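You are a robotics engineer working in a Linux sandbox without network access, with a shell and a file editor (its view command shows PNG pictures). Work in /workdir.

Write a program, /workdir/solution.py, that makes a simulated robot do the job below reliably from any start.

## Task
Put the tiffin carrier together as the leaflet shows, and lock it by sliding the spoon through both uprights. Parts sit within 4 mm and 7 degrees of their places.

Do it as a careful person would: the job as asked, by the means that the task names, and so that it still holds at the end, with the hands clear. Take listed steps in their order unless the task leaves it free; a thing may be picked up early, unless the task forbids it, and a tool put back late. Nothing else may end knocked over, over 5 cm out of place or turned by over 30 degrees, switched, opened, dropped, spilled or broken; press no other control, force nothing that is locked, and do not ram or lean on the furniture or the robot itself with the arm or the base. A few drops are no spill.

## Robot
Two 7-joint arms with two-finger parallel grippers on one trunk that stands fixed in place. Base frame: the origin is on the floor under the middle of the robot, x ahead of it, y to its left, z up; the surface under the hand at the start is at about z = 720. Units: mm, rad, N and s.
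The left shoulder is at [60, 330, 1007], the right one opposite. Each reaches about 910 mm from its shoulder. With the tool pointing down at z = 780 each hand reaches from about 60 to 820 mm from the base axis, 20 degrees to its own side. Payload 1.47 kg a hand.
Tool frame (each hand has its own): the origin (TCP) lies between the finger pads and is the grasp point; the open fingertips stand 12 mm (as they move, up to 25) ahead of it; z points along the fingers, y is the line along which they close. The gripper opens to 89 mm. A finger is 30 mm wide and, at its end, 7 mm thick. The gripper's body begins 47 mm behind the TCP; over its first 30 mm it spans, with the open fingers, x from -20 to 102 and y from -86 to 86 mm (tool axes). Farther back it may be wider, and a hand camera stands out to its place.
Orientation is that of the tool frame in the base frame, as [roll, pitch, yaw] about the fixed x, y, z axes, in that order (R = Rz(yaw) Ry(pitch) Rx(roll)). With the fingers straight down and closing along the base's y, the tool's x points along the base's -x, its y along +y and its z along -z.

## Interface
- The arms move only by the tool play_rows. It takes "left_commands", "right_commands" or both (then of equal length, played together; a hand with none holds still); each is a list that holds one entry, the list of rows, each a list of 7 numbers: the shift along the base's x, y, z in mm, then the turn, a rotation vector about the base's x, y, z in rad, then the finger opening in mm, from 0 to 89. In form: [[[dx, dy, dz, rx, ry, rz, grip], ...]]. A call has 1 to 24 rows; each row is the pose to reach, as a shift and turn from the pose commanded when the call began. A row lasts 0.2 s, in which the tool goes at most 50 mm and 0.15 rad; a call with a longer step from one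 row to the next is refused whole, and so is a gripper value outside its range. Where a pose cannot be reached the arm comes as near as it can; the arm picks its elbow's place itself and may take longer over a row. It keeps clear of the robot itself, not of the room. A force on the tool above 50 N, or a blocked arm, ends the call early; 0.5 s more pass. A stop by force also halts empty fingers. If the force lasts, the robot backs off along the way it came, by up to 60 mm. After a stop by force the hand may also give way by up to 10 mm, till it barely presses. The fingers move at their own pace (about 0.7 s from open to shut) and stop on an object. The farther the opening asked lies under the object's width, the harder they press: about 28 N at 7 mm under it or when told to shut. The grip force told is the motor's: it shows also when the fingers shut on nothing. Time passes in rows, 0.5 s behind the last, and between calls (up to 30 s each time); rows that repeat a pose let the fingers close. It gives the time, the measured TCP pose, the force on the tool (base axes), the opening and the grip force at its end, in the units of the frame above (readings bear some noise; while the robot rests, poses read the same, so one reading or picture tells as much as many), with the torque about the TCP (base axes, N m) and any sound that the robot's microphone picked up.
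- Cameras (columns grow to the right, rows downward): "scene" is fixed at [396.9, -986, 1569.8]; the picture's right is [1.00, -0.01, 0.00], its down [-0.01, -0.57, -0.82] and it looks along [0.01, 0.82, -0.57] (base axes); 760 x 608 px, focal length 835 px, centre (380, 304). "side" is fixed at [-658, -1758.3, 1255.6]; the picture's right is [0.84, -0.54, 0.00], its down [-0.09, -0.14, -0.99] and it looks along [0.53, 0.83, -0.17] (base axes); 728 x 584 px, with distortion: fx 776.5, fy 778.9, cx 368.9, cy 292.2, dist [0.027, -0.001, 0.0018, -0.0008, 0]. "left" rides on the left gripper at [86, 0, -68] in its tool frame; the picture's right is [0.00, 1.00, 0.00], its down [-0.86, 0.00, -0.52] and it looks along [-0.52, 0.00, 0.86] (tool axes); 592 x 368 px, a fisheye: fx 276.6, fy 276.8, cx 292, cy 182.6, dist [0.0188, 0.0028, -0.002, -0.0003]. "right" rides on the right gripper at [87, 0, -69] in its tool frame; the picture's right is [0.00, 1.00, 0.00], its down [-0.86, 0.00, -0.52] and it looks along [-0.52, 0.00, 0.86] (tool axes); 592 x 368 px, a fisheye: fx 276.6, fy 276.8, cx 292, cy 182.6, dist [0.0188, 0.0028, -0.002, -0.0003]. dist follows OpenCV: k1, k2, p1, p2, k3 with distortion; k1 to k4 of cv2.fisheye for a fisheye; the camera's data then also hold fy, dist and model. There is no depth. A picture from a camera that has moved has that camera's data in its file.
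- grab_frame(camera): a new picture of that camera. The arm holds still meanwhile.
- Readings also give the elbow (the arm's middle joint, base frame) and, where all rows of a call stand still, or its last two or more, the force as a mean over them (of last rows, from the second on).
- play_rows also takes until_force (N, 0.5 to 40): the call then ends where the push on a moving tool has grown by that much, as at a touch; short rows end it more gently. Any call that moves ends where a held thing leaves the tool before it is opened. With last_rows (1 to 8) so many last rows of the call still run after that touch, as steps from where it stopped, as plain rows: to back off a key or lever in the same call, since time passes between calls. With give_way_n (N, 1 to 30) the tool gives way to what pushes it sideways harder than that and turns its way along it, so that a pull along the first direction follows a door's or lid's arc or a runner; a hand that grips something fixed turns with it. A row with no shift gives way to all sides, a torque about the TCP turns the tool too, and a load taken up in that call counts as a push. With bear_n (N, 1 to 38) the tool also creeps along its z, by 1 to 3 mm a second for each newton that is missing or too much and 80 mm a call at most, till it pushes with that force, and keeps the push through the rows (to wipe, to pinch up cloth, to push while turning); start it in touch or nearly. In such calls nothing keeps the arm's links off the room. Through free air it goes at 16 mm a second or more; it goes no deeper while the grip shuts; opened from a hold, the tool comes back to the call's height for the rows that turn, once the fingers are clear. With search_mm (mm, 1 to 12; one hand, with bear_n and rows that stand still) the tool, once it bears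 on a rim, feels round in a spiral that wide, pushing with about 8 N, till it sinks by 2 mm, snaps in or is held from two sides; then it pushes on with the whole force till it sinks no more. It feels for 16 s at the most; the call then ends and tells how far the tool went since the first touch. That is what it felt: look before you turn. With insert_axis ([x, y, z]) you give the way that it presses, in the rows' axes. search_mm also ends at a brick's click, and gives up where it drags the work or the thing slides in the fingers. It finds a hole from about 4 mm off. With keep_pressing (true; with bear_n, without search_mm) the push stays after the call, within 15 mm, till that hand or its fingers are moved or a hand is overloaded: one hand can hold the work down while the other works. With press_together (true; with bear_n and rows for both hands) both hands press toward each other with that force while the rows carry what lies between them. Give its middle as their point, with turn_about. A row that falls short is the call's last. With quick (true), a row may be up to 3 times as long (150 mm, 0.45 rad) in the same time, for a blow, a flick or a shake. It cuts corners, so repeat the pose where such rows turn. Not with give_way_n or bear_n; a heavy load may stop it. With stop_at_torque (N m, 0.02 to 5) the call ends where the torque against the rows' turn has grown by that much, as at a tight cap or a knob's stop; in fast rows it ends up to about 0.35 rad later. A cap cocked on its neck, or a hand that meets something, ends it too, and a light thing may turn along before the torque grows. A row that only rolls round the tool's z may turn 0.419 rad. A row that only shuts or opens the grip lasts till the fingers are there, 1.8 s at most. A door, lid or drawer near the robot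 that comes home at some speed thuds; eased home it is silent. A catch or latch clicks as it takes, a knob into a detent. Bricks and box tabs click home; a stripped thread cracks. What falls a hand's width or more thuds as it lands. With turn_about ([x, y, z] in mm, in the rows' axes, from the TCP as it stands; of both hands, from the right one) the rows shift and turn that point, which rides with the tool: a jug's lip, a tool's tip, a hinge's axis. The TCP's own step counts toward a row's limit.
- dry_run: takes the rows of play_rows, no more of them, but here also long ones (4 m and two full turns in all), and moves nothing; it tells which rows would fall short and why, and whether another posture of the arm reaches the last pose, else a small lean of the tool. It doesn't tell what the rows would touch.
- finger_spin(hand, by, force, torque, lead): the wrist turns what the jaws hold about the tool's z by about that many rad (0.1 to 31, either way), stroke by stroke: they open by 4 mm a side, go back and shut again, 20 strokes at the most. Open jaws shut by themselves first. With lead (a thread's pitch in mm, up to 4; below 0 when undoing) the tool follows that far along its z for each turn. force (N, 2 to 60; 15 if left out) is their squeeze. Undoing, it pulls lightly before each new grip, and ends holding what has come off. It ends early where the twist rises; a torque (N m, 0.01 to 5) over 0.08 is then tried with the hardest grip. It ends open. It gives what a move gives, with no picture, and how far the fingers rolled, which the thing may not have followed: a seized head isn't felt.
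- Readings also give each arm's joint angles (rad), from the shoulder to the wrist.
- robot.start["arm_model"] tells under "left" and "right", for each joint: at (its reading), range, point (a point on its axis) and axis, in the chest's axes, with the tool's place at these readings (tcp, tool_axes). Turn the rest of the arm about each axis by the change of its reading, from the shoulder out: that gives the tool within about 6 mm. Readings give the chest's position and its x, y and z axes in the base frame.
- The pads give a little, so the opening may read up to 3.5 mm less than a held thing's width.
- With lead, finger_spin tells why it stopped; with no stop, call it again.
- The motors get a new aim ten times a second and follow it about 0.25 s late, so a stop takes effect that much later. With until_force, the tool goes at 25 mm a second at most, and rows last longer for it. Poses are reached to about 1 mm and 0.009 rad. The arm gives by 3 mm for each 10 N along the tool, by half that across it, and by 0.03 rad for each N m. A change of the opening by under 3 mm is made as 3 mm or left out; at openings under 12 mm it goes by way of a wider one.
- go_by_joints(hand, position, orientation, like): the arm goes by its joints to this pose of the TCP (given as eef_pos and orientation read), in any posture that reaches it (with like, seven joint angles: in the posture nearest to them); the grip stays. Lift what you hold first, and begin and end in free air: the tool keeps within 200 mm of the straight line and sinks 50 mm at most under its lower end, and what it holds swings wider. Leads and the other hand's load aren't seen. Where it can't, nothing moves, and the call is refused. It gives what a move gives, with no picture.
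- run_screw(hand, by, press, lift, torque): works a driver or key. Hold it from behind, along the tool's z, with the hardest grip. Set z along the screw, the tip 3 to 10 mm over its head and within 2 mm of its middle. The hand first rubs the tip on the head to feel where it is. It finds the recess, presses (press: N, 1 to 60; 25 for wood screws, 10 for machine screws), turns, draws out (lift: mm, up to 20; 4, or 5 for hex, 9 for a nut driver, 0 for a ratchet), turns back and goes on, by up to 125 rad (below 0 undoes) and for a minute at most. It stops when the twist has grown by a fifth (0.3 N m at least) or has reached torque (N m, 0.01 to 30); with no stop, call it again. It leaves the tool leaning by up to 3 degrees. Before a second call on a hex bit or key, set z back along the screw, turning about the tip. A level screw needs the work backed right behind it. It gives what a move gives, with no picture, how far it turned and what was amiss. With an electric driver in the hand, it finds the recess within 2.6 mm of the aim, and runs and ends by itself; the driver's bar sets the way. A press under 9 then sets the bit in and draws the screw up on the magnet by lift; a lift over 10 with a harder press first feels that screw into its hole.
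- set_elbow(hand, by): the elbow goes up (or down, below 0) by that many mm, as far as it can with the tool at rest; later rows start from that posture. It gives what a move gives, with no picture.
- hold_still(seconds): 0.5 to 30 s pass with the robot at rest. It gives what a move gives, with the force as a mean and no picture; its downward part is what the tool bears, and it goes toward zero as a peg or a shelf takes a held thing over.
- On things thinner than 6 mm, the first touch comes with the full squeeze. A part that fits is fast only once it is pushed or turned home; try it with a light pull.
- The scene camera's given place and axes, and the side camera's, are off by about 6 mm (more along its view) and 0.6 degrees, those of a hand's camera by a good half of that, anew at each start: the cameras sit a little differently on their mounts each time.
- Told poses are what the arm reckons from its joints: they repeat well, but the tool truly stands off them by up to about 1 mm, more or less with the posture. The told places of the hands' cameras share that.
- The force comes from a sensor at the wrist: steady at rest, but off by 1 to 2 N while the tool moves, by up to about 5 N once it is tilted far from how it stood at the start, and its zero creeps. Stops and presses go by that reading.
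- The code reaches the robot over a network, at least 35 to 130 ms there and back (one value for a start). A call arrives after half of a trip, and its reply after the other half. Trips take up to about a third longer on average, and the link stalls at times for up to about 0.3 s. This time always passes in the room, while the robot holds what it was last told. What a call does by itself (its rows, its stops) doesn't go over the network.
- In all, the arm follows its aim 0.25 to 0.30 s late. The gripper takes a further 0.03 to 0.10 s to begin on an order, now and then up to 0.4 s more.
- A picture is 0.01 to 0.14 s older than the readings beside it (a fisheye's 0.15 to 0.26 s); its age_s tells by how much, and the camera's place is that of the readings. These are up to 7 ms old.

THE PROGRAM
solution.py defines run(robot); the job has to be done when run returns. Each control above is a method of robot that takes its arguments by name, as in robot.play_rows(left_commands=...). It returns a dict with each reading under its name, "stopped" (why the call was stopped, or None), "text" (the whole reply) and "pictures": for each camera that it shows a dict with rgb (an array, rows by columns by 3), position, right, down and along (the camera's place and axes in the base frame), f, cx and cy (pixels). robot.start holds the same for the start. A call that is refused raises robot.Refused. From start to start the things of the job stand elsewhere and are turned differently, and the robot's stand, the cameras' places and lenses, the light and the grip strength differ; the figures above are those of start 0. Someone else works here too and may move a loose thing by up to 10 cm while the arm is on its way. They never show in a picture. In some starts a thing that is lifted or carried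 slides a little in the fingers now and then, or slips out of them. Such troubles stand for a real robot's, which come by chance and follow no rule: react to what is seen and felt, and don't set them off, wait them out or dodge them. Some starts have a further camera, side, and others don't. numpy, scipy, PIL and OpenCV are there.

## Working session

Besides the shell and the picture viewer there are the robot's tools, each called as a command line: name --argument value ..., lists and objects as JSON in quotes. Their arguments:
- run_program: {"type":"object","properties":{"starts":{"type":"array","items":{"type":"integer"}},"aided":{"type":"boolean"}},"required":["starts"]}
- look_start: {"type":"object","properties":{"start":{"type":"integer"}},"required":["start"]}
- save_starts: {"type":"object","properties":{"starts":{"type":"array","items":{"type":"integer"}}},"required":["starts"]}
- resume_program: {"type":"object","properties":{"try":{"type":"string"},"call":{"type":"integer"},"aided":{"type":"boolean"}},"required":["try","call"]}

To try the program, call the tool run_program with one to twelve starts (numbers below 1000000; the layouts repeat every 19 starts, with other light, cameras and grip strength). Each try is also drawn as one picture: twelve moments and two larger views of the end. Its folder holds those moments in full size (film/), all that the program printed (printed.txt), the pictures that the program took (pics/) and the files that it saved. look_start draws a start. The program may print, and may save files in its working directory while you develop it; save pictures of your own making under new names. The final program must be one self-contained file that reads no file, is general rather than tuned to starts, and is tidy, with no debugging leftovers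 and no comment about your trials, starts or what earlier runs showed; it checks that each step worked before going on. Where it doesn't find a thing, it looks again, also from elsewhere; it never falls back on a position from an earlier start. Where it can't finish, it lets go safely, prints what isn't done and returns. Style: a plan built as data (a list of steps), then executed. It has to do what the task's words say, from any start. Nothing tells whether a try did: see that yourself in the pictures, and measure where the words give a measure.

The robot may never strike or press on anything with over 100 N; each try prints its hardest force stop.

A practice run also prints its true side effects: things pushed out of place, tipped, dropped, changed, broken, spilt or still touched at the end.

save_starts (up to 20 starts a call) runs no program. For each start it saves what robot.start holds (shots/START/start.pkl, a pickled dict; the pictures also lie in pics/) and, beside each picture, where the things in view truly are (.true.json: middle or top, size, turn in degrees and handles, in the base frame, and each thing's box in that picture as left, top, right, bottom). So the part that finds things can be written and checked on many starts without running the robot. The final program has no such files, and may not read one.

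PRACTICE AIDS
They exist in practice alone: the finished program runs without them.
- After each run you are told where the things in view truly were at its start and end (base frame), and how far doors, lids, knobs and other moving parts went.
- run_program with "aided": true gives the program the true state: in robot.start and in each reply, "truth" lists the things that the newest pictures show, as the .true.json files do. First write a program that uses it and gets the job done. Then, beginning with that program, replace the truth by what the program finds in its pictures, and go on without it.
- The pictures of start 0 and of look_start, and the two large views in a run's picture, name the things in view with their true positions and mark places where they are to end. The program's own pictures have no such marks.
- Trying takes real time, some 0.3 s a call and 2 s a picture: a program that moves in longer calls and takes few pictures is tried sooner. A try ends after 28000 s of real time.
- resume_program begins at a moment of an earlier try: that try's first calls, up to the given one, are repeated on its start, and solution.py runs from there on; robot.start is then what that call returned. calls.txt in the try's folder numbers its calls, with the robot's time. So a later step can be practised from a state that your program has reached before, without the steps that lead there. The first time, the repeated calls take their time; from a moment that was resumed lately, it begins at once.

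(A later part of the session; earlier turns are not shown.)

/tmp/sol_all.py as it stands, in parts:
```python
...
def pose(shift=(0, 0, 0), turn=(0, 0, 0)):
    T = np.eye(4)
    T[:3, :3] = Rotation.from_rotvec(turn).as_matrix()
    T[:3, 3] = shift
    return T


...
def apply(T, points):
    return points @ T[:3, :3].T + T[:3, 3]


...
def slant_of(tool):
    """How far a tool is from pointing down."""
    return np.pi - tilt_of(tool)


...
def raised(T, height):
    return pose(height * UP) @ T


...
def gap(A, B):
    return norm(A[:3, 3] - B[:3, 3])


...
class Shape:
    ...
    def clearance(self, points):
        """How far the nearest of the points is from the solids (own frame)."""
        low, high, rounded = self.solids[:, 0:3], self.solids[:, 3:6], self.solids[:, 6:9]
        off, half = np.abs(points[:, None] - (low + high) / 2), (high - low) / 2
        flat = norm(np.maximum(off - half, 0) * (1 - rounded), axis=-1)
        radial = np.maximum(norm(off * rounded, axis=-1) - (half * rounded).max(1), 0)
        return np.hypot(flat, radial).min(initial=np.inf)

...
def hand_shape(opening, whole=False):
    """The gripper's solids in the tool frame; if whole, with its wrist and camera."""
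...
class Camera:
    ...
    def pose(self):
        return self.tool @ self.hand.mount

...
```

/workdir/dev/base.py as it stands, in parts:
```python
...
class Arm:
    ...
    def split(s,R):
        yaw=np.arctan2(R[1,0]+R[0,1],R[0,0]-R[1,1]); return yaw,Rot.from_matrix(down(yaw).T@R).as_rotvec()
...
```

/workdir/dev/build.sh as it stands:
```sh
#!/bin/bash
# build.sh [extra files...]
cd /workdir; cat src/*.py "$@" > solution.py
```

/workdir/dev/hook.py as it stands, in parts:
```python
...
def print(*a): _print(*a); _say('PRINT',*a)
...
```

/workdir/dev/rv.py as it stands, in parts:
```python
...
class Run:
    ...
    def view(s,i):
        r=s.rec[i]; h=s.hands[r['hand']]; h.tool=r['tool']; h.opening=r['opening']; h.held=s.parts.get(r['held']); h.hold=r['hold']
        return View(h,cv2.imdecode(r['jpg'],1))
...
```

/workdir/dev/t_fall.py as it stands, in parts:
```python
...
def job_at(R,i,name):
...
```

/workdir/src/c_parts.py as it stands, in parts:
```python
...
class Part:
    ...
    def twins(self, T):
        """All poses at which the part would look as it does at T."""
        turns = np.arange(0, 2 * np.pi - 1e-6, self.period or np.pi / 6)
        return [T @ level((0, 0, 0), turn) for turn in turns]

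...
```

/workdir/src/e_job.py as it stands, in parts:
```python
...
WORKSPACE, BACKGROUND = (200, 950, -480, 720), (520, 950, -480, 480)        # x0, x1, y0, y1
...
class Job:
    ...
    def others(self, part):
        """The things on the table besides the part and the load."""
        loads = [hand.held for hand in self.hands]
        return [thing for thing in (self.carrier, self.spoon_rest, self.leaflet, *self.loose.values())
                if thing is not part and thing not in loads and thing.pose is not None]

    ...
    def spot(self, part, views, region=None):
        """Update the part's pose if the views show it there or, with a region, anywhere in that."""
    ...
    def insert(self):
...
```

```bash
cd /workdir && for s in 111 17; do echo == $s; grep -A14 "DROP" runs/015_start$s/log.txt | cut -c1-230; done; echo; sed -n '/STEP/,$p' runs/015_start5/log.txt | cut -c1-220; grep -E "===|PRINT|DROP" runs/015_start18/log.txt | cut -c1-200
```

```text
== 111
34 115s !!!! DROP handle [500.2 -159.6 987.1]
35 117s play_rows  ['heard: thud'] [500.3 -159.6 987.2] F [-0.10 0.00 0.00] w 59.8
35 117s    TRUE handle at [585.0 -73.0 740.0 66.0 114.0] [706.0, 774.0] tool [500 -160 987] w 59.8
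35 117s PRINT Setback: dropped on purpose.
36 118s    TRUE handle at [582.0 -73.0 735.0 61.0 104.0] [707.0, 763.0] tool [500 -160 1014] w 59.8
46 139s spot handle [9, 10, 11, 12] True 1:0.27[0.29 0.23]280 1:0.54[0.61 0.48]773 3:0.16[0.13 0.19]239 5:0.54[0.61 0.48]775 0:0.04[0.03 0.04]795 last 0.04[0.03 0.04]795 [612.9 -91.3 744.1] -119.3 err [0.2 -1.1 -0.0] yaw -0.3 tilt
50 170s spot handle [13, 14] True 1:0.32[0.31 0.30]340 1:0.61[0.68 0.53]460 0:0.61[0.69 0.53]460 last 0.61[0.69 0.53]460 [612.6 -90.7 743.5] -119.5 err [-0.1 -0.5 -0.4] yaw -0.5 tilt 104.2/104
50 170s home handle False [-127.01 221.01 2.10] TRULY [174.3 63.9 -21.3] yaw -73 tilt 104
50 170s choose_grasp raised []
50 170s PRINT Setback: the handle cannot be reached.
60 193s spot handle [15, 16, 17, 18] True 1:0.26[0.34 0.21]791 1:0.57[0.63 0.52]910 3:0.15[0.11 0.18]241 5:0.58[0.63 0.52]907 0:0.57[0.63 0.51]909 last 0.57[0.63 0.51]909 [612.5 -91.2 743.4] -119.3 err [-0.2 -1.0 -0.5] yaw -0.3 ti
64 219s spot handle [19, 20] True 1:0.29[0.31 0.26]342 1:0.61[0.68 0.53]459 0:0.61[0.69 0.54]459 last 0.61[0.69 0.54]459 [612.5 -90.8 743.1] -119.6 err [-0.2 -0.5 -0.7] yaw -0.6 tilt 104.0/104
64 219s home handle False [-127.44 220.92 2.10] TRULY [174.3 63.9 -21.3] yaw -73 tilt 104
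64 219s choose_grasp raised []
64 219s PRINT Setback: the handle cannot be reached.
== 17
32 106s !!!! DROP handle [479.7 59.3 893.6]
33 108s play_rows  ['heard: thud'] [479.7 58.8 894.0] F [-0.30 -0.20 0.00] w 59.6
33 108s    TRUE handle at [602.0 32.0 735.0 -138.0 104.0] [707.0, 763.0] tool [480 59 894] w 59.6
33 108s PRINT Setback: dropped on purpose.
44 128s spot carrier [9, 10, 11, 12] True  last 0.76[0.73 0.77]619 [352.8 104.8 720.0] 39.7 err [0.8 -0.2 0.0] yaw -0.3 tilt 0.0/0
44 128s align 0.76[0.73 0.77]619 [352.8 104.8] 39.7 err [0.8 -0.2 0.0] yaw -0.3 tilt 0.0/0
44 128s spot handle [9, 10, 11, 12] True 1:0.26[0.25 0.23]173 1:0.54[0.71 0.41]357 3:0.13[0.10 0.17]825 5:0.56[0.73 0.43]360 0:0.05[0.04 0.04]810 last 0.05[0.04 0.04]810 [625.2 4.9 744.1] 41.5 err [-0.1 -0.8 -0.0] yaw -0.5 tilt 10
49 164s spot handle [13, 14] True 1:0.26[0.29 0.23]396 1:0.58[0.67 0.48]453 0:0.58[0.68 0.49]455 last 0.58[0.68 0.49]455 [625.2 4.6 744.6] 41.3 err [-0.0 -1.0 0.7] yaw -0.7 tilt 104.1/104
49 164s home handle False [-125.95 290.30 1.82] TRULY [144.6 -216.6 -21.3] yaw 2 tilt 104
49 164s choose_grasp raised []
49 164s PRINT Setback: the handle cannot be reached.
60 188s spot handle [15, 16, 17, 18] True 1:0.24[0.21 0.27]736 1:0.58[0.65 0.51]916 5:0.58[0.65 0.52]914 0:0.58[0.65 0.51]914 last 0.58[0.65 0.51]914 [625.2 4.7 745.1] 41.3 err [0.0 -0.8 1.1] yaw -0.7 tilt 104.3/104
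64 212s spot handle [19, 20] True 1:0.26[0.21 0.33]274 1:0.59[0.67 0.50]451 0:0.59[0.67 0.51]452 last 0.59[0.67 0.51]452 [625.0 4.7 744.5] 41.2 err [-0.2 -0.9 0.6] yaw -0.8 tilt 104.3/104
64 212s home handle False [-126.01 290.03 1.82] TRULY [144.6 -216.6 -21.3] yaw 2 tilt 104
64 212s choose_grasp raised []

18 45s ######## STEP handle
19 45s === grasp handle right [0.0 0.0 64.0] [0.00 -0.00 -1.00] [1.00 0.00 0.00] twin 0
20 79s    TRUE handle at [535.0 -22.0 756.0 -1.0 0.0] [720.0, 793.0] tool [536 -23 1014] w 44.4
23 88s spot handle [6] True 1:0.36[0.51 0.27]316 1:0.24[0.20 0.25]377 0:0.66[0.79 0.54]324 last 0.66[0.79 0.54]324 [536.0 -22.8 720.0] -1.3 err [1.0 -0.8 0.3] yaw -0.3 tilt 0.0/0
26 93s spot handle [7] True  last 0.67[0.68 0.63]347 [535.7 -22.6 720.0] -1.3 err [0.7 -0.6 0.3] yaw -0.3 tilt 0.0/0
29 98s    TRUE handle in tool [-0.3 -1.4 27.2 -0.5 0.0] [745.0, 819.0] tool [535 -22 809] w 15.6
30 98s hold [8] handle kept 0.61[0.61 0.60]237 slid 0.64[0.63 0.63]237 NEW [-0.5 -0.1 64.3] [0.1 0.4 0.0] w 15.6 err [0.0 -1.4 -0.8] yaw 0.5 tilt 0.5/0
32 108s    TRUE handle in tool [0.8 0.7 27.0 0.3 0.0] [952.0, 1026.0] tool [480 -60 1016] w 15.2
33 110s    TRUE handle in tool [1.2 -0.9 27.3 0.5 7.0] [908.0, 997.0] tool [480 -60 979] w 15.2
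33 110s !!!! DROP handle [480.1 -59.7 979.2]
34 111s play_rows  ['heard: thud'] [479.6 -59.6 979.2] F [-0.10 -0.30 -0.20] w 60.0
34 111s    TRUE handle at [552.0 -183.0 735.0 -111.0 104.0] [707.0, 763.0] tool [480 -60 979] w 60.0
34 111s PRINT Setback: dropped on purpose.
45 133s spot handle [9, 10, 11, 12] True 1:0.26[0.31 0.21]489 1:0.51[0.56 0.45]508 5:0.52[0.57 0.46]506 0:0.04[0.03 0.03]799 last 0.04[0.03 0.03]799 [519.2 -171.2 744.1] -111.2 err [0.0 -0.9 -0.0] yaw -0.2 tilt 104.5/104
49 163s spot handle [13, 14] True 1:0.29[0.25 0.33]333 1:0.55[0.62 0.49]451 0:0.55[0.62 0.48]447 last 0.55[0.62 0.48]447 [519.3 -171.6 742.9] -110.9 err [0.1 -1.3 -1.2] yaw 0.1 tilt 104.5/104
49 163s home handle False [-127.59 339.80 1.84] TRULY [116.3 349.8 -21.3] yaw 17 tilt 104
50 163s === grasp handle right [38.0 15.0 -1.0] [0.00 -1.00 0.00] [0.00 -0.00 -1.00] twin 180
54 182s spot handle [15] True 1:0.14[0.11 0.16]278 1:0.57[0.55 0.56]285 0:0.58[0.57 0.58]285 last 0.58[0.57 0.58]285 [518.6 -171.1 744.6] -110.9 err [-0.5 -0.6 0.8] yaw 0.1 tilt 104.0/104
57 188s spot handle [16] True  last 0.65[0.61 0.66]231 [517.6 -170.5 745.4] -110.7 err [-1.5 0.2 1.2] yaw 0.3 tilt 104.5/104
60 192s    TRUE handle in tool [-39.1 -37.1 15.6 89.8 104.0] [731.0, 789.0] tool [534 -136 785] w 2.8
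61 192s hold [17] handle kept 0.66[0.61 0.68]150 slid 0.66[0.60 0.69]149 NEW [-1.5 -37.6 15.3] [69.1 -69.1 -69.4] w 2.8 err [-1.2 -0.1 0.8] yaw 0.1 tilt 104.5/104
61 192s === put down False [517.6 -170.5 745.4]
64 198s    TRUE handle in tool [-39.7 -38.2 15.6 90.1 84.0] [1007.0, 1055.0] tool [480 -150 1043] w 2.8
65 204s    TRUE handle in tool [-40.3 -38.0 15.8 90.0 55.0] [1056.0, 1131.0] tool [402 -172 1084] w 2.8
66 206s    TRUE handle in tool [-41.0 -38.1 16.4 90.0 45.0] [1077.0, 1157.0] tool [373 -179 1100] w 2.8
67 211s    TRUE handle in tool [-0.2 1.1 114.1 179.7 45.0] [1077.0, 1157.0] tool [346 -56 1198] w 88.8
67 211s === meet True ('right', '[373 -179 1100]', 'z', '[-0.35 0.61 -0.71]', 'x', '[0.36 -0.62 -0.70]') ('left', '[346 -56 1198]', 'z', '[0.35 -0.61 -0.71]', 'x', '[-0.86 -0.50 0.00]')
69 211s hold [18, 19] handle kept 0.69[0.70 0.67]450 slid 0.69[0.70 0.67]451 NEW [-1.6 -37.7 15.6] [69.2 -69.2 -69.5] w 2.8 err [1.1 -2.6 -1.5] yaw -0.1 tilt 45.4/45
70 215s    TRUE handle in tool [-0.5 0.5 69.4 -179.8 45.0] [1077.0, 1157.0] tool [361 -83 1166] w 44.4
72 215s hold [20, 21] handle kept 0.64[0.67 0.60]494 slid 0.64[0.66 0.61]494 NEW [-1.6 -37.6 15.7] [69.1 -69.1 -69.5] w 2.8 err [1.1 -2.7 -1.5] yaw -0.1 tilt 45.2/45
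73 219s    TRUE handle in tool [-0.4 0.8 24.6 -179.8 45.0] [1077.0, 1157.0] tool [377 -110 1135] w 44.4
75 222s    TRUE handle in tool [-40.4 -38.0 17.1 90.0 45.0] [1076.0, 1156.0] tool [374 -179 1100] w 32.0
76 225s    TRUE handle in tool [-40.9 -38.5 86.6 90.0 45.0] [1076.0, 1156.0] tool [398 -222 1149] w 32.0
77 230s    TRUE handle in tool [345.2 -99.1 -76.9 -32.5 45.0] [1076.0, 1156.0] tool [312 -483 1071] w 32.0
78 232s    TRUE handle in tool [404.6 16.0 -56.0 -49.9 45.0] [1076.0, 1156.0] tool [300 -521 1060] w 32.0
79 232s hold [22] handle kept 0.64[0.53 0.77]236 slid 0.68[0.60 0.76]231 NEW [0.8 -0.0 63.4] [-0.0 -0.6 -0.0] w 15.2 err [0.5 -2.5 -0.1] yaw -0.6 tilt 45.3/45
79 232s === handed over True left err [0.5 -2.5 -0.1] yaw -0.6 tilt 45.3/45
80 234s    TRUE handle in tool [-0.6 1.5 25.0 -179.7 45.0] [1076.0, 1156.0] tool [377 -111 1135] w 15.2
81 234s hold [23] handle kept 0.64[0.53 0.78]236 slid 0.67[0.58 0.77]233  [0.8 -0.0 63.4] [-0.0 -0.6 -0.0] w 15.2 err [0.4 -2.8 -0.4] yaw -0.7 tilt 45.3/45
82 238s    TRUE handle in tool [-0.7 0.2 24.9 179.9 1.0] [952.0, 1027.0] tool [500 -20 1015] w 15.2
83 239s    TRUE handle in tool [0.1 1.0 25.1 179.9 7.0] [901.0, 991.0] tool [500 -21 971] w 15.2
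83 239s !!!! DROP handle [500.4 -20.7 970.9]
84 241s play_rows  ['heard: thud'] [500.5 -20.4 970.9] F [-0.30 0.30 0.20] w 60.0
84 241s    TRUE handle at [540.0 -153.0 735.0 -1.0 104.0] [707.0, 763.0] tool [500 -20 971] w 60.0
84 241s PRINT Setback: dropped on purpose.
94 256s spot carrier [24, 25, 26, 27] True  last 0.71[0.69 0.72]787 [348.5 122.2 720.0] 51.6 err [0.5 -1.8 -0.0] yaw -0.4 tilt 0.0/0
94 256s align 0.71[0.69 0.72]787 [348.5 122.3] 51.6 err [0.5 -1.7 -0.0] yaw -0.4 tilt 0.0/0
94 256s spot handle [24, 25, 26, 27] True 1:0.25[0.26 0.24]700 1:0.51[0.51 0.49]630 3:0.15[0.13 0.17]885 5:0.53[0.53 0.51]636 0:0.09[0.08 0.08]748 last 0.09[0.08 0.08]748 [540.9 -119.8 744.1] 179.1 err [0.3 -1.9 -0.0] ya
99 290s spot handle [28, 29] True 1:0.30[0.24 0.38]314 1:0.60[0.66 0.53]452 5:0.60[0.67 0.53]440 0:0.60[0.67 0.53]441 last 0.60[0.67 0.53]441 [541.4 -118.6 743.8] 178.8 err [0.6 -0.7 -0.5] yaw -0.2 tilt 104.8/104
99 290s home handle False [-126.72 308.60 1.99] TRULY [100.1 321.8 -21.3] yaw -53 tilt 104
100 290s === grasp handle right [38.0 -15.0 -1.0] [0.00 1.00 0.00] [0.00 0.00 -1.00] twin 0
104 308s spot handle [30] True 1:0.20[0.16 0.24]305 1:0.45[0.47 0.41]279 0:0.51[0.59 0.43]280 last 0.51[0.59 0.43]280 [541.0 -117.9 745.2] 178.7 err [0.3 -0.2 1.5] yaw -0.3 tilt 103.9/104
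107 314s spot handle [31] True  last 0.48[0.62 0.37]221 [541.2 -117.6 745.3] 178.3 err [0.1 0.3 1.3] yaw -0.7 tilt 104.3/104
110 319s    TRUE handle in tool [-38.3 37.8 15.7 -90.2 104.0] [731.0, 790.0] tool [503 -120 786] w 2.8
111 319s hold [32] handle kept 0.49[0.45 0.50]139 slid 0.49[0.46 0.50]141 NEW [-1.2 37.9 15.7] [-69.2 -69.2 69.6] w 2.8 err [0.2 0.8 1.3] yaw 0.4 tilt 104.1/104
111 319s === put down False [541.2 -117.6 745.3]
114 325s    TRUE handle in tool [-39.3 37.3 15.7 -89.8 77.0] [1019.0, 1074.0] tool [474 -129 1054] w 2.8
115 330s    TRUE handle in tool [-40.0 38.5 16.5 -90.0 45.0] [1077.0, 1158.0] tool [439 -142 1101] w 2.8
116 335s    TRUE handle in tool [-0.1 1.0 115.4 0.2 45.0] [1077.0, 1157.0] tool [346 -56 1199] w 88.8
116 335s === meet True ('right', '[439 -142 1101]', 'z', '[-0.35 0.62 -0.71]', 'x', '[0.35 -0.61 -0.71]') ('left', '[346 -56 1199]', 'z', '[0.35 -0.62 -0.71]', 'x', '[-0.87 -0.50 0.00]')
118 335s hold [33, 34] handle kept 0.62[0.67 0.56]432 slid 0.63[0.65 0.59]435 NEW [-1.1 38.8 15.6] [-69.2 -69.4 69.0] w 2.8 err [1.0 -2.3 -1.2] yaw -0.5 tilt 45.1/45
119 340s    TRUE handle in tool [0.4 0.9 70.1 0.1 45.0] [1077.0, 1157.0] tool [362 -83 1167] w 44.0
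121 340s hold [35, 36] handle kept 0.62[0.64 0.59]481 slid 0.62[0.64 0.59]481 NEW [-1.2 38.7 15.5] [-69.1 -69.5 69.3] w 2.8 err [0.9 -2.4 -1.1] yaw -0.3 tilt 45.0/45
122 345s    TRUE handle in tool [-0.2 0.7 25.1 0.1 45.0] [1077.0, 1157.0] tool [377 -111 1135] w 44.0
124 348s    TRUE handle in tool [-40.6 38.0 16.6 -90.0 45.0] [1076.0, 1157.0] tool [439 -142 1100] w 32.0
125 350s    TRUE handle in tool [-40.0 37.8 86.1 -90.0 45.0] [1076.0, 1157.0] tool [463 -185 1150] w 32.0
126 355s    TRUE handle in tool [337.5 -103.2 -78.8 147.3 45.0] [1076.0, 1157.0] tool [320 -479 1071] w 32.0
127 357s    TRUE handle in tool [402.8 16.4 -57.7 130.0 45.0] [1076.0, 1157.0] tool [300 -520 1060] w 32.0
128 357s hold [37] handle kept 0.65[0.55 0.75]240 slid 0.68[0.60 0.77]232 NEW [1.3 -0.1 63.2] [-0.2 -0.7 0.0] w 15.2 err [-0.1 -1.9 -0.5] yaw -0.7 tilt 44.8/45
128 357s === handed over True left err [-0.1 -1.9 -0.5] yaw -0.7 tilt 44.8/45
129 359s    TRUE handle in tool [-0.1 1.1 25.6 0.1 45.0] [1076.0, 1157.0] tool [377 -111 1135] w 15.2
130 359s hold [38] handle kept 0.66[0.57 0.76]241 slid 0.67[0.60 0.73]230  [1.3 -0.1 63.2] [-0.2 -0.7 0.0] w 15.2 err [0.2 -2.1 0.1] yaw -0.6 tilt 44.8/45
131 365s    TRUE handle in tool [0.6 -1.3 26.5 0.4 15.0] [988.0, 1070.0] tool [420 -23 1054] w 15.2
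132 368s    TRUE handle in tool [1.1 -0.3 24.6 0.2 2.0] [951.0, 1028.0] tool [440 20 1015] w 15.2
136 385s play_rows stopped in row 8 (left hand): the force on the tool changed by as much [] [439.9 19.3 782.7] F [0.20 0.00 0.50] w 15.2
136 385s let go [-23.0 -135.9 -0.5] TRULY [25.5 137.9 1.7] yaw -52 tilt 2
137 386s    TRUE handle at [441.0 19.0 756.0 0.0 0.0] [720.0, 793.0] tool [440 19 783] w 44.0
138 389s === put down True [440.0 20.0 720.0]
139 392s PRINT The handle is in place.
141 397s cpu 122
19 46s === grasp handle right [0.0 0.0 64.0] [0.00 -0.00 -1.00] [1.00 0.00 0.00] twin 0
32 106s !!!! DROP handle [480.0 -159.7 886.6]
33 107s PRINT Setback: dropped on purpose.
49 156s === grasp handle right [0.0 0.0 64.0] [0.00 -0.00 -1.00] [1.00 0.00 0.00] twin 0
62 191s !!!! DROP handle [500.1 -100.0 979.9]
63 193s PRINT Setback: dropped on purpose.
78 239s === grasp handle right [38.0 15.0 -1.0] [0.00 -1.00 0.00] [0.00 -0.00 -1.00] twin 180
89 269s === put down False [310.7 -67.8 746.3]
98 282s === meet True ('right', '[373 -177 1100]', 'z', '[-0.36 0.60 -0.71]', 'x', '[0.36 -0.62 -0.70]') ('left', '[346 -56 1199]', 'z', '[0.35 -0.61 -0.71]', 'x', '[-0.87 -0.50 -0.00]')
110 305s === handed over True left err [0.5 -0.7 0.8] yaw 0.3 tilt 48.3/49
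120 337s === put down True [480.0 -100.0 720.0]
121 340s PRINT The handle is in place.
```

```bash
cd /workdir && ls runs/015_start5; grep -rl "not set down" runs/*/*.txt | head; grep -E "DROP|heard|let go" runs/015_start{18,111,17,5}/log.txt | cut -c1-200; tail -22 runs/015_start18/log.txt | cut -c1-200
```

```text
calls.txt
ck.pkl
film
film.png
log.txt
pics
printed.txt
solution.py
views.pkl
runs/015_start18/log.txt:32 106s !!!! DROP handle [480.0 -159.7 886.6]
runs/015_start18/log.txt:33 107s play_rows  ['heard: thud'] [480.1 -159.6 886.7] F [0.10 0.00 0.20] w 59.7
runs/015_start18/log.txt:62 191s !!!! DROP handle [500.1 -100.0 979.9]
runs/015_start18/log.txt:63 193s play_rows  ['heard: thud'] [499.7 -99.5 980.1] F [-0.20 0.10 0.40] w 60.0
runs/015_start18/log.txt:118 333s let go [-13.6 142.9 0.7] TRULY [14.2 -144.4 0.7] yaw 8 tilt 2
runs/015_start111/log.txt:34 115s !!!! DROP handle [500.2 -159.6 987.1]
runs/015_start111/log.txt:35 117s play_rows  ['heard: thud'] [500.3 -159.6 987.2] F [-0.10 0.00 0.00] w 59.8
runs/015_start17/log.txt:32 106s !!!! DROP handle [479.7 59.3 893.6]
runs/015_start17/log.txt:33 108s play_rows  ['heard: thud'] [479.7 58.8 894.0] F [-0.30 -0.20 0.00] w 59.6
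runs/015_start5/log.txt:33 110s !!!! DROP handle [480.1 -59.7 979.2]
runs/015_start5/log.txt:34 111s play_rows  ['heard: thud'] [479.6 -59.6 979.2] F [-0.10 -0.30 -0.20] w 60.0
runs/015_start5/log.txt:83 239s !!!! DROP handle [500.4 -20.7 970.9]
runs/015_start5/log.txt:84 241s play_rows  ['heard: thud'] [500.5 -20.4 970.9] F [-0.30 0.30 0.20] w 60.0
runs/015_start5/log.txt:136 385s let go [-23.0 -135.9 -0.5] TRULY [25.5 137.9 1.7] yaw -52 tilt 2
98 282s    TRUE handle in tool [0.2 -0.1 117.3 -179.9 48.0] [1076.0, 1155.0] tool [346 -56 1199] w 88.8
98 282s === meet True ('right', '[373 -177 1100]', 'z', '[-0.36 0.60 -0.71]', 'x', '[0.36 -0.62 -0.70]') ('left', '[346 -56 1199]', 'z', '[0.35 -0.61 -0.71]', 'x', '[-0.87 -0.50 -0.00]')
100 282s hold [27, 28] handle kept 0.69[0.69 0.67]435 slid 0.69[0.71 0.67]427 NEW [0.9 -37.8 11.4] [71.6 -71.8 -68.0] w 2.7 err [0.9 -0.3 -0.8] yaw 0.1 tilt 48.7/48
101 287s    TRUE handle in tool [0.6 -0.0 71.5 -179.9 48.0] [1076.0, 1155.0] tool [361 -81 1163] w 44.4
103 287s hold [29, 30] handle kept 0.72[0.72 0.71]480 slid 0.72[0.72 0.71]479 NEW [0.8 -38.1 11.5] [71.6 -71.6 -67.9] w 2.7 err [1.0 -0.1 -0.7] yaw 0.2 tilt 48.6/48
104 292s    TRUE handle in tool [0.8 -0.3 26.8 179.7 48.0] [1076.0, 1155.0] tool [378 -110 1133] w 44.4
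106 295s    TRUE handle in tool [-36.4 -37.9 14.6 89.8 49.0] [1076.0, 1155.0] tool [372 -177 1100] w 32.1
107 298s    TRUE handle in tool [-36.8 -37.9 84.0 89.8 49.0] [1076.0, 1155.0] tool [397 -220 1150] w 32.1
108 303s    TRUE handle in tool [366.0 -64.3 -72.7 -38.0 49.0] [1076.0, 1155.0] tool [308 -494 1067] w 32.1
109 305s    TRUE handle in tool [401.3 18.4 -56.6 -50.1 49.0] [1076.0, 1155.0] tool [300 -519 1059] w 32.1
110 305s hold [31] handle kept 0.68[0.61 0.75]247 slid 0.71[0.62 0.79]241 NEW [0.2 0.1 63.2] [-0.4 0.1 0.0] w 15.6 err [0.5 -0.7 0.8] yaw 0.3 tilt 48.3/49
110 305s === handed over True left err [0.5 -0.7 0.8] yaw 0.3 tilt 48.3/49
111 307s    TRUE handle in tool [0.2 0.2 26.0 179.7 49.0] [1076.0, 1155.0] tool [378 -110 1133] w 15.3
112 307s hold [32] handle kept 0.69[0.63 0.74]238 slid 0.71[0.63 0.79]236  [0.2 0.1 63.2] [-0.4 0.1 0.0] w 15.3 err [0.4 -0.7 0.6] yaw 0.3 tilt 48.2/49
113 313s    TRUE handle in tool [-0.1 0.4 26.8 179.6 17.0] [989.0, 1071.0] tool [444 -104 1056] w 15.3
114 316s    TRUE handle in tool [-0.3 2.0 26.7 -179.8 2.0] [951.0, 1026.0] tool [479 -100 1015] w 15.3
118 333s play_rows stopped in row 7 (left hand): the force on the tool changed by as much [] [479.8 -100.6 783.9] F [0.40 0.10 0.30] w 15.3
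118 333s let go [-13.6 142.9 0.7] TRULY [14.2 -144.4 0.7] yaw 8 tilt 2
119 335s    TRUE handle at [480.0 -103.0 756.0 -180.0 0.0] [720.0, 793.0] tool [480 -101 784] w 44.1
120 337s === put down True [480.0 -100.0 720.0]
121 340s PRINT The handle is in place.
123 346s cpu 113
```

```bash
cd /workdir && cat > dev/t_opts.py <<'E'
# which pickups are possible for a fallen part: t_opts.py RUN part view
import sys; sys.path.insert(0,'/workdir/dev')
from t_fall import *
for a in sys.argv[1:]:
    run,name,i=a.split(':'); R=Run(run); job=job_at(R,int(i),name); p=job.part
    job.spot(job.leaflet,[R.view(k) for k in range(6)],BACKGROUND)
    for h in job.hands: h.held=None
    print(a,p.pose[:3,3],job.leaflet.pose[:3,3])
    for h,(n,g),tw in itertools.product(job.hands,enumerate(p.pickups),p.twins(np.eye(4))):
        tools=[raised(p.pose@tw@g.closing,z) for z in (0,35,70,140,210)]
        if slant_of(tools[0])>1: continue
        body=hand_shape(g.opening,whole=True)
        print('  ',h.name,n,tools[0][:3,3],tools[0][:3,0],'strain %.1f'%max(map(h.strain,tools[:3])),{t.name:round(min(body.clearance(apply(inv(T)@t.pose,t.bulk)) for T in tools)) for t in job.others(p) if gap(t.pose,p.pose)<300})
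E
python dev/t_opts.py 015_start111:handle:15 015_start17:handle:15
```

```text
015_start111:handle:15 [612.61 -90.75 743.49] [ 612.35 -293.95  720.  ]
   left 0 [625.63 -17.63 752.26] [ 0.49  0.87 -0.01] strain 0.0 {'carrier': 71, 'leaflet': 19}
   left 1 [ 556.79 -139.54  753.23] [-0.49 -0.87  0.01] strain 0.0 {'carrier': 43, 'leaflet': 18}
   left 2 [628.99 -56.24 758.02] [ 0.85 -0.48  0.25] strain 0.0 {'carrier': 67, 'leaflet': 0}
   left 3 [ 591.62 -122.41  758.54] [ 0.85 -0.48  0.25] strain 0.0 {'carrier': 57, 'leaflet': 0}
   right 0 [625.63 -17.63 752.26] [ 0.49  0.87 -0.01] strain 0.0 {'carrier': 71, 'leaflet': 19}
   right 1 [ 556.79 -139.54  753.23] [-0.49 -0.87  0.01] strain 0.1 {'carrier': 43, 'leaflet': 18}
   right 2 [628.99 -56.24 758.02] [ 0.85 -0.48  0.25] strain 0.0 {'carrier': 67, 'leaflet': 0}
   right 3 [ 591.62 -122.41  758.54] [ 0.85 -0.48  0.25] strain 0.0 {'carrier': 57, 'leaflet': 0}
015_start17:handle:15 [625.25   4.57 744.56] [ 610.45 -202.23  720.  ]
   left 0 [661.63  69.3  753.39] [ 0.75  0.66 -0.01] strain 0.0 {'carrier': 176, 'leaflet': 9}
   left 1 [556.46 -23.1  754.27] [-0.75 -0.66  0.01] strain 0.0 {'carrier': 96, 'leaflet': 23}
   left 2 [652.09  31.74 759.11] [ 0.64 -0.73  0.24] strain 0.0 {'carrier': 168, 'leaflet': 0}
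   left 3 [594.99 -18.42 759.59] [ 0.64 -0.73  0.24] strain 0.0 {'carrier': 123, 'leaflet': 0}
   right 0 [661.63  69.3  753.39] [ 0.75  0.66 -0.01] strain 3.3 {'carrier': 176, 'leaflet': 9}
   right 1 [556.46 -23.1  754.27] [-0.75 -0.66  0.01] strain 2.8 {'carrier': 96, 'leaflet': 23}
   right 2 [652.09  31.74 759.11] [ 0.64 -0.73  0.24] strain 0.7 {'carrier': 168, 'leaflet': 0}
   right 3 [594.99 -18.42 759.59] [ 0.64 -0.73  0.24] strain 0.0 {'carrier': 123, 'leaflet': 0}
```

```bash
cd /workdir; dev/build.sh dev/hook.py && rm -rf /tmp/src_016 && cp -r src /tmp/src_016; df -h /workdir | tail -1; du -sh runs
```

```text
/dev/vda        252G  4.6G   77G   6% /
2.9G	runs
```

run_program --starts '[101,103,112,113,114,115,116,117,118,119,120,121]' --aided true

```text
start 101: the program ran to its end; ended at 645 s after 281 calls; force stops 0; side effects: none; picture: runs/016_start101/film.png
truly, at the start (base frame, mm): tiffin frame middle [540.0, 225.0, 819.0], turned -43.0 degrees; deep tiffin tin middle [570.0, 419.0, 751.0], turned 15.0 degrees; medium tiffin tin middle [646.0, -301.0, 746.0], turned -47.0 degrees; shallow tiffin tin middle [878.0, 177.0, 741.0], turned -108.0 degrees; tiffin lid middle [506.0, -26.0, 733.0], turned 84.0 degrees; tiffin handle middle [664.0, 61.0, 756.0], turned -19.0 degrees; tiffin spoon middle [730.0, 251.0, 744.0], turned -90.0 degrees
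truly, at the end (base frame, mm): tiffin frame middle [540.0, 225.0, 819.0], turned -41.0 degrees; deep tiffin tin middle [540.0, 224.0, 755.0], turned -41.0 degrees; medium tiffin tin middle [540.0, 224.0, 806.0], turned 139.0 degrees; shallow tiffin tin middle [540.0, 224.0, 847.0], turned 139.0 degrees; tiffin lid middle [539.0, 223.0, 875.0], turned -18.0 degrees; tiffin handle middle [541.0, 225.0, 907.0], turned -41.0 degrees; tiffin spoon middle [526.0, 238.0, 894.0], turned 139.0 degrees
The deep tin is in place.
The medium tin is in place.
The shallow tin is in place.
The lid is in place.
The handle is in place.
The spoon is in place.

start 103: the program ran to its end; ended at 664 s after 288 calls; force stops 0; side effects: none; picture: runs/016_start103/film.png
truly, at the start (base frame, mm): tiffin frame middle [282.0, 151.0, 819.0], turned -178.0 degrees; deep tiffin tin middle [274.0, 359.0, 751.0], turned 74.0 degrees; medium tiffin tin middle [333.0, -172.0, 746.0], turned 148.0 degrees; shallow tiffin tin middle [319.0, 579.0, 741.0], turned 124.0 degrees; tiffin lid middle [385.0, -5.0, 733.0], turned -95.0 degrees; tiffin handle middle [540.0, 103.0, 756.0], turned 97.0 degrees; tiffin spoon middle [530.0, 351.0, 744.0], turned -90.0 degrees
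truly, at the end (base frame, mm): tiffin frame middle [282.0, 150.0, 819.0], turned -178.0 degrees; deep tiffin tin middle [282.0, 150.0, 755.0], turned 2.0 degrees; medium tiffin tin middle [282.0, 149.0, 806.0], turned -178.0 degrees; shallow tiffin tin middle [282.0, 149.0, 847.0], turned 2.0 degrees; tiffin lid middle [283.0, 150.0, 875.0], turned 114.0 degrees; tiffin handle middle [282.0, 151.0, 907.0], turned 2.0 degrees; tiffin spoon middle [299.0, 151.0, 894.0], turned 2.0 degrees
Setback: the deep tin has moved.
The deep tin is in place.
The medium tin is in place.
The shallow tin is in place.
The lid is in place.
The handle is in place.
The spoon is in place.

start 112: the program ran to its end; ended at 704 s after 304 calls; force stops 0; side effects: none; picture: runs/016_start112/film.png
truly, at the start (base frame, mm): tiffin frame middle [352.0, 105.0, 819.0], turned 40.0 degrees; deep tiffin tin middle [312.0, 280.0, 751.0], turned -37.0 degrees; medium tiffin tin middle [302.0, -190.0, 746.0], turned 168.0 degrees; shallow tiffin tin middle [482.0, 478.0, 741.0], turned -177.0 degrees; tiffin lid middle [356.0, -47.0, 733.0], turned -93.0 degrees; tiffin handle middle [496.0, 68.0, 756.0], turned -66.0 degrees; tiffin spoon middle [530.0, 301.0, 744.0], turned -90.0 degrees; leaflet middle [706.0, -199.0, 853.0], turned -88.0 degrees
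truly, at the end (base frame, mm): tiffin frame middle [354.0, 105.0, 819.0], turned 38.0 degrees; deep tiffin tin middle [355.0, 105.0, 755.0], turned 39.0 degrees; medium tiffin tin middle [355.0, 105.0, 806.0], turned -141.0 degrees; shallow tiffin tin middle [356.0, 105.0, 847.0], turned -141.0 degrees; tiffin lid middle [355.0, 105.0, 875.0], turned -121.0 degrees; tiffin handle middle [354.0, 105.0, 907.0], turned 39.0 degrees; tiffin spoon middle [338.0, 94.0, 894.0], turned -142.0 degrees
The deep tin is in place.
Setback: the medium tin has moved.
The medium tin is in place.
The shallow tin is in place.
The lid is in place.
The handle is in place.
The spoon is in place.

start 113: the program ran to its end; ended at 661 s after 281 calls; force stops 0; side effects: none; picture: runs/016_start113/film.png
truly, at the start (base frame, mm): tiffin frame middle [486.0, 43.0, 819.0], turned -8.0 degrees; deep tiffin tin middle [451.0, 249.0, 751.0], turned 116.0 degrees; medium tiffin tin middle [460.0, -373.0, 746.0], turned -7.0 degrees; shallow tiffin tin middle [502.0, 448.0, 741.0], turned -44.0 degrees; tiffin lid middle [338.0, -128.0, 733.0], turned -128.0 degrees; tiffin handle middle [488.0, -146.0, 756.0], turned -129.0 degrees; tiffin spoon middle [580.0, 251.0, 744.0], turned -90.0 degrees; leaflet middle [793.0, -111.0, 853.0], turned -100.0 degrees
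truly, at the end (base frame, mm): tiffin frame middle [486.0, 43.0, 819.0], turned -8.0 degrees; deep tiffin tin middle [487.0, 43.0, 755.0], turned -7.0 degrees; medium tiffin tin middle [486.0, 44.0, 806.0], turned -7.0 degrees; shallow tiffin tin middle [487.0, 43.0, 847.0], turned 172.0 degrees; tiffin lid middle [486.0, 44.0, 875.0], turned 173.0 degrees; tiffin handle middle [486.0, 43.0, 907.0], turned 172.0 degrees; tiffin spoon middle [469.0, 47.0, 894.0], turned 172.0 degrees
The deep tin is in place.
The medium tin is in place.
The shallow tin is in place.
The lid is in place.
The handle is in place.
The spoon is in place.

start 114: the program ran to its end; ended at 642 s after 276 calls; force stops 0; side effects: none; picture: runs/016_start114/film.png
truly, at the start (base frame, mm): tiffin frame middle [448.0, 164.0, 819.0], turned 71.0 degrees; deep tiffin tin middle [358.0, 401.0, 751.0], turned 11.0 degrees; medium tiffin tin middle [348.0, -194.0, 746.0], turned -172.0 degrees; shallow tiffin tin middle [450.0, 563.0, 741.0], turned -113.0 degrees; tiffin lid middle [405.0, -9.0, 733.0], turned -60.0 degrees; tiffin handle middle [607.0, -4.0, 756.0], turned 141.0 degrees; tiffin spoon middle [580.0, 351.0, 744.0], turned -90.0 degrees; leaflet middle [800.0, -87.0, 853.0], turned -87.0 degrees
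truly, at the end (base frame, mm): tiffin frame middle [449.0, 163.0, 819.0], turned 72.0 degrees; deep tiffin tin middle [450.0, 162.0, 755.0], turned 72.0 degrees; medium tiffin tin middle [450.0, 162.0, 806.0], turned -108.0 degrees; shallow tiffin tin middle [451.0, 163.0, 847.0], turned -108.0 degrees; tiffin lid middle [450.0, 163.0, 875.0], turned -168.0 degrees; tiffin handle middle [449.0, 162.0, 907.0], turned -108.0 degrees; tiffin spoon middle [455.0, 180.0, 894.0], turned 73.0 degrees
The deep tin is in place.
The medium tin is in place.
The shallow tin is in place.
The lid is in place.
The handle is in place.
The spoon is in place.

start 115: the program ran to its end; ended at 712 s after 304 calls; force stops 0; side effects: none; picture: runs/016_start115/film.png
truly, at the start (base frame, mm): tiffin frame middle [501.0, 103.0, 819.0], turned 149.0 degrees; deep tiffin tin middle [478.0, 272.0, 751.0], turned 75.0 degrees; medium tiffin tin middle [521.0, -256.0, 746.0], turned 128.0 degrees; shallow tiffin tin middle [479.0, 504.0, 741.0], turned 176.0 degrees; tiffin lid middle [421.0, -49.0, 733.0], turned 89.0 degrees; tiffin handle middle [574.0, -63.0, 756.0], turned -156.0 degrees; tiffin spoon middle [630.0, 251.0, 744.0], turned -90.0 degrees
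truly, at the end (base frame, mm): tiffin frame middle [501.0, 103.0, 819.0], turned 150.0 degrees; deep tiffin tin middle [500.0, 102.0, 755.0], turned -29.0 degrees; medium tiffin tin middle [501.0, 101.0, 806.0], turned -30.0 degrees; shallow tiffin tin middle [501.0, 101.0, 847.0], turned 150.0 degrees; tiffin lid middle [501.0, 100.0, 875.0], turned 125.0 degrees; tiffin handle middle [500.0, 103.0, 907.0], turned 151.0 degrees; tiffin spoon middle [483.0, 112.0, 894.0], turned 150.0 degrees
The deep tin is in place.
The medium tin is in place.
The shallow tin is in place.
Setback: the lid is not between the fingers.
The lid is in place.
The handle is in place.
The spoon is in place.

start 116: the program ran to its end; ended at 1807 s after 725 calls; force stops 0; side effects: none; picture: runs/016_start116/film.png
truly, at the start (base frame, mm): tiffin frame middle [332.0, 53.0, 819.0], turned -74.0 degrees; deep tiffin tin middle [352.0, 224.0, 751.0], turned 155.0 degrees; medium tiffin tin middle [533.0, -339.0, 746.0], turned -29.0 degrees; shallow tiffin tin middle [354.0, 486.0, 741.0], turned -124.0 degrees; tiffin lid middle [317.0, -100.0, 733.0], turned -82.0 degrees; tiffin handle middle [470.0, 17.0, 756.0], turned 76.0 degrees; tiffin spoon middle [530.0, 201.0, 744.0], turned -90.0 degrees; leaflet middle [760.0, -140.0, 853.0], turned -93.0 degrees
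truly, at the end (base frame, mm): tiffin frame middle [332.0, 53.0, 819.0], turned -74.0 degrees; deep tiffin tin middle [332.0, 53.0, 755.0], turned 106.0 degrees; medium tiffin tin middle [332.0, 54.0, 806.0], turned 106.0 degrees; shallow tiffin tin middle [331.0, 53.0, 847.0], turned 106.0 degrees; tiffin lid middle [331.0, 53.0, 875.0], turned 143.0 degrees; tiffin handle middle [331.0, 53.0, 907.0], turned -74.0 degrees; tiffin spoon middle [649.0, -86.0, 722.0], turned 89.0 degrees
The deep tin is in place.
The medium tin is in place.
Setback: the shallow tin has left the fingers.
The shallow tin is in place.
The lid is in place.
The handle is in place.
Setback: the spoon has left the fingers.
Setback: the spoon has left the fingers.
Setback: the spoon has left the fingers.
Setback: the spoon has left the fingers.
Setback: the spoon has left the fingers.
Setback: the spoon has left the fingers.
Setback: the spoon has left the fingers.
Setback: the spoon has left the fingers.
Setback: the spoon cannot be reached.
Setback: the spoon cannot be reached.
Setback: the spoon cannot be reached.
Setback: the spoon cannot be reached.
Setback: the spoon cannot be reached.
Setback: the spoon cannot be reached.
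Setback: the spoon cannot be reached.
Setback: the spoon cannot be reached.
Setback: the spoon cannot be reached.
Setback: the spoon cannot be reached.
Setback: the spoon cannot be reached.
Stopping: the spoon would not go home. Not done: spoon.

start 117: the program ran to its end; ended at 770 s after 346 calls; force stops 0; side effects: none; picture: runs/016_start117/film.png
truly, at the start (base frame, mm): tiffin frame middle [338.0, 224.0, 819.0], turned -27.0 degrees; deep tiffin tin middle [344.0, 503.0, 751.0], turned -82.0 degrees; medium tiffin tin middle [481.0, -216.0, 746.0], turned -122.0 degrees; shallow tiffin tin middle [496.0, 627.0, 741.0], turned -179.0 degrees; tiffin lid middle [451.0, 50.0, 733.0], turned -109.0 degrees; tiffin handle middle [668.0, 272.0, 756.0], turned 36.0 degrees; tiffin spoon middle [530.0, 351.0, 744.0], turned -90.0 degrees; leaflet middle [731.0, -70.0, 853.0], turned -94.0 degrees
truly, at the end (base frame, mm): tiffin frame middle [337.0, 224.0, 819.0], turned -27.0 degrees; deep tiffin tin middle [338.0, 225.0, 755.0], turned -28.0 degrees; medium tiffin tin middle [339.0, 224.0, 806.0], turned -28.0 degrees; shallow tiffin tin middle [339.0, 224.0, 847.0], turned 153.0 degrees; tiffin lid middle [340.0, 223.0, 875.0], turned -106.0 degrees; tiffin handle middle [338.0, 224.0, 907.0], turned -27.0 degrees; tiffin spoon middle [352.0, 217.0, 894.0], turned -28.0 degrees
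The deep tin is in place.
Setback: the medium tin is not where it was.
The medium tin is in place.
Setback: the shallow tin has left the fingers.
The shallow tin is in place.
The lid is in place.
Setback: the handle has moved.
The handle is in place.
The spoon is in place.

start 118: the program ran to its end; ended at 791 s after 345 calls; force stops 0; side effects: none; picture: runs/016_start118/film.png
truly, at the start (base frame, mm): tiffin frame middle [397.0, 42.0, 819.0], turned 78.0 degrees; deep tiffin tin middle [316.0, 201.0, 751.0], turned -177.0 degrees; medium tiffin tin middle [425.0, -351.0, 746.0], turned -15.0 degrees; shallow tiffin tin middle [470.0, 402.0, 741.0], turned 101.0 degrees; tiffin lid middle [326.0, -173.0, 733.0], turned -81.0 degrees; tiffin handle middle [492.0, -133.0, 756.0], turned -42.0 degrees; tiffin spoon middle [530.0, 151.0, 744.0], turned -90.0 degrees; leaflet middle [735.0, -270.0, 853.0], turned -80.0 degrees
truly, at the end (base frame, mm): tiffin frame middle [397.0, 43.0, 819.0], turned 80.0 degrees; deep tiffin tin middle [398.0, 43.0, 755.0], turned -101.0 degrees; medium tiffin tin middle [397.0, 43.0, 806.0], turned 80.0 degrees; shallow tiffin tin middle [398.0, 43.0, 847.0], turned 80.0 degrees; tiffin lid middle [398.0, 43.0, 875.0], turned -153.0 degrees; tiffin handle middle [397.0, 42.0, 907.0], turned 80.0 degrees; tiffin spoon middle [401.0, 61.0, 894.0], turned 79.0 degrees
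The deep tin is in place.
Setback: the medium tin has moved.
Setback: the medium tin has left the fingers.
The medium tin is in place.
Setback: the shallow tin has left the fingers.
The shallow tin is in place.
The lid is in place.
The handle is in place.
The spoon is in place.

start 119: the program ran to its end; ended at 690 s after 294 calls; force stops 0; side effects: none; picture: runs/016_start119/film.png
truly, at the start (base frame, mm): tiffin frame middle [348.0, 124.0, 819.0], turned -128.0 degrees; deep tiffin tin middle [290.0, 327.0, 751.0], turned 85.0 degrees; medium tiffin tin middle [374.0, -263.0, 746.0], turned 125.0 degrees; shallow tiffin tin middle [442.0, 461.0, 741.0], turned -12.0 degrees; tiffin lid middle [289.0, -43.0, 733.0], turned -93.0 degrees; tiffin handle middle [535.0, -22.0, 756.0], turned -1.0 degrees; tiffin spoon middle [530.0, 251.0, 744.0], turned -90.0 degrees; leaflet middle [741.0, -127.0, 853.0], turned -91.0 degrees
truly, at the end (base frame, mm): tiffin frame middle [348.0, 124.0, 819.0], turned -128.0 degrees; deep tiffin tin middle [349.0, 124.0, 755.0], turned 52.0 degrees; medium tiffin tin middle [348.0, 125.0, 806.0], turned 52.0 degrees; shallow tiffin tin middle [349.0, 125.0, 847.0], turned -127.0 degrees; tiffin lid middle [350.0, 125.0, 875.0], turned -162.0 degrees; tiffin handle middle [348.0, 123.0, 907.0], turned 52.0 degrees; tiffin spoon middle [359.0, 139.0, 894.0], turned 52.0 degrees
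The deep tin is in place.
The medium tin is in place.
The shallow tin is in place.
The lid is in place.
The handle is in place.
The spoon is in place.

start 120: the program ran to its end; ended at 851 s after 451 calls; force stops 0; side effects: none; picture: runs/016_start120/film.png
truly, at the start (base frame, mm): tiffin frame middle [540.0, 225.0, 819.0], turned -43.0 degrees; deep tiffin tin middle [570.0, 419.0, 751.0], turned 15.0 degrees; medium tiffin tin middle [646.0, -301.0, 746.0], turned -47.0 degrees; shallow tiffin tin middle [878.0, 177.0, 741.0], turned -108.0 degrees; tiffin lid middle [506.0, -26.0, 733.0], turned 84.0 degrees; tiffin handle middle [664.0, 61.0, 756.0], turned -19.0 degrees; tiffin spoon middle [730.0, 251.0, 744.0], turned -90.0 degrees
truly, at the end (base frame, mm): tiffin frame middle [540.0, 225.0, 819.0], turned -43.0 degrees; deep tiffin tin middle [541.0, 225.0, 755.0], turned -43.0 degrees; medium tiffin tin middle [541.0, 226.0, 806.0], turned 137.0 degrees; shallow tiffin tin middle [954.0, 147.0, 741.0], turned -107.0 degrees; tiffin lid middle [506.0, -26.0, 733.0], turned 84.0 degrees; tiffin handle middle [664.0, 61.0, 756.0], turned -19.0 degrees; tiffin spoon middle [730.0, 251.0, 744.0], turned -90.0 degrees
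Setback: the deep tin has left the fingers.
The deep tin is in place.
The medium tin is in place.
Setback: the shallow tin has left the fingers.
Setback: the shallow tin has left the fingers.
Setback: something is in the left hand's way.
Setback: the shallow tin cannot be reached.
Setback: the shallow tin cannot be reached.
Setback: the shallow tin cannot be reached.
Setback: the shallow tin cannot be reached.
Setback: the shallow tin cannot be reached.
Setback: the shallow tin cannot be reached.
Setback: the shallow tin cannot be reached.
Setback: the shallow tin cannot be reached.
Setback: the shallow tin cannot be reached.
Setback: the shallow tin cannot be reached.
Setback: the shallow tin cannot be reached.
Setback: the shallow tin cannot be reached.
Setback: the shallow tin cannot be reached.
Setback: the shallow tin cannot be reached.
Setback: the shallow tin cannot be reached.
Setback: the shallow tin cannot be reached.
Setback: the shallow tin cannot be reached.
Stopping: the shallow tin would not go home. Not done: shallow tin, lid, handle, spoon.

start 121: the program ran to its end; ended at 648 s after 283 calls; force stops 0; side effects: none; picture: runs/016_start121/film.png
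truly, at the start (base frame, mm): tiffin frame middle [474.0, 149.0, 819.0], turned 80.0 degrees; deep tiffin tin middle [329.0, 430.0, 751.0], turned -73.0 degrees; medium tiffin tin middle [381.0, -248.0, 746.0], turned 130.0 degrees; shallow tiffin tin middle [557.0, 501.0, 741.0], turned -93.0 degrees; tiffin lid middle [345.0, -50.0, 733.0], turned -65.0 degrees; tiffin handle middle [572.0, -143.0, 756.0], turned -133.0 degrees; tiffin spoon middle [580.0, 301.0, 744.0], turned -90.0 degrees; leaflet middle [763.0, -27.0, 853.0], turned -89.0 degrees
truly, at the end (base frame, mm): tiffin frame middle [474.0, 149.0, 819.0], turned 80.0 degrees; deep tiffin tin middle [475.0, 148.0, 755.0], turned -99.0 degrees; medium tiffin tin middle [475.0, 149.0, 806.0], turned -100.0 degrees; shallow tiffin tin middle [475.0, 148.0, 847.0], turned 80.0 degrees; tiffin lid middle [475.0, 148.0, 875.0], turned -135.0 degrees; tiffin handle middle [473.0, 150.0, 907.0], turned -99.0 degrees; tiffin spoon middle [477.0, 166.0, 894.0], turned 81.0 degrees
The deep tin is in place.
The medium tin is in place.
The shallow tin is in place.
The lid is in place.
The handle is in place.
The spoon is in place.
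```

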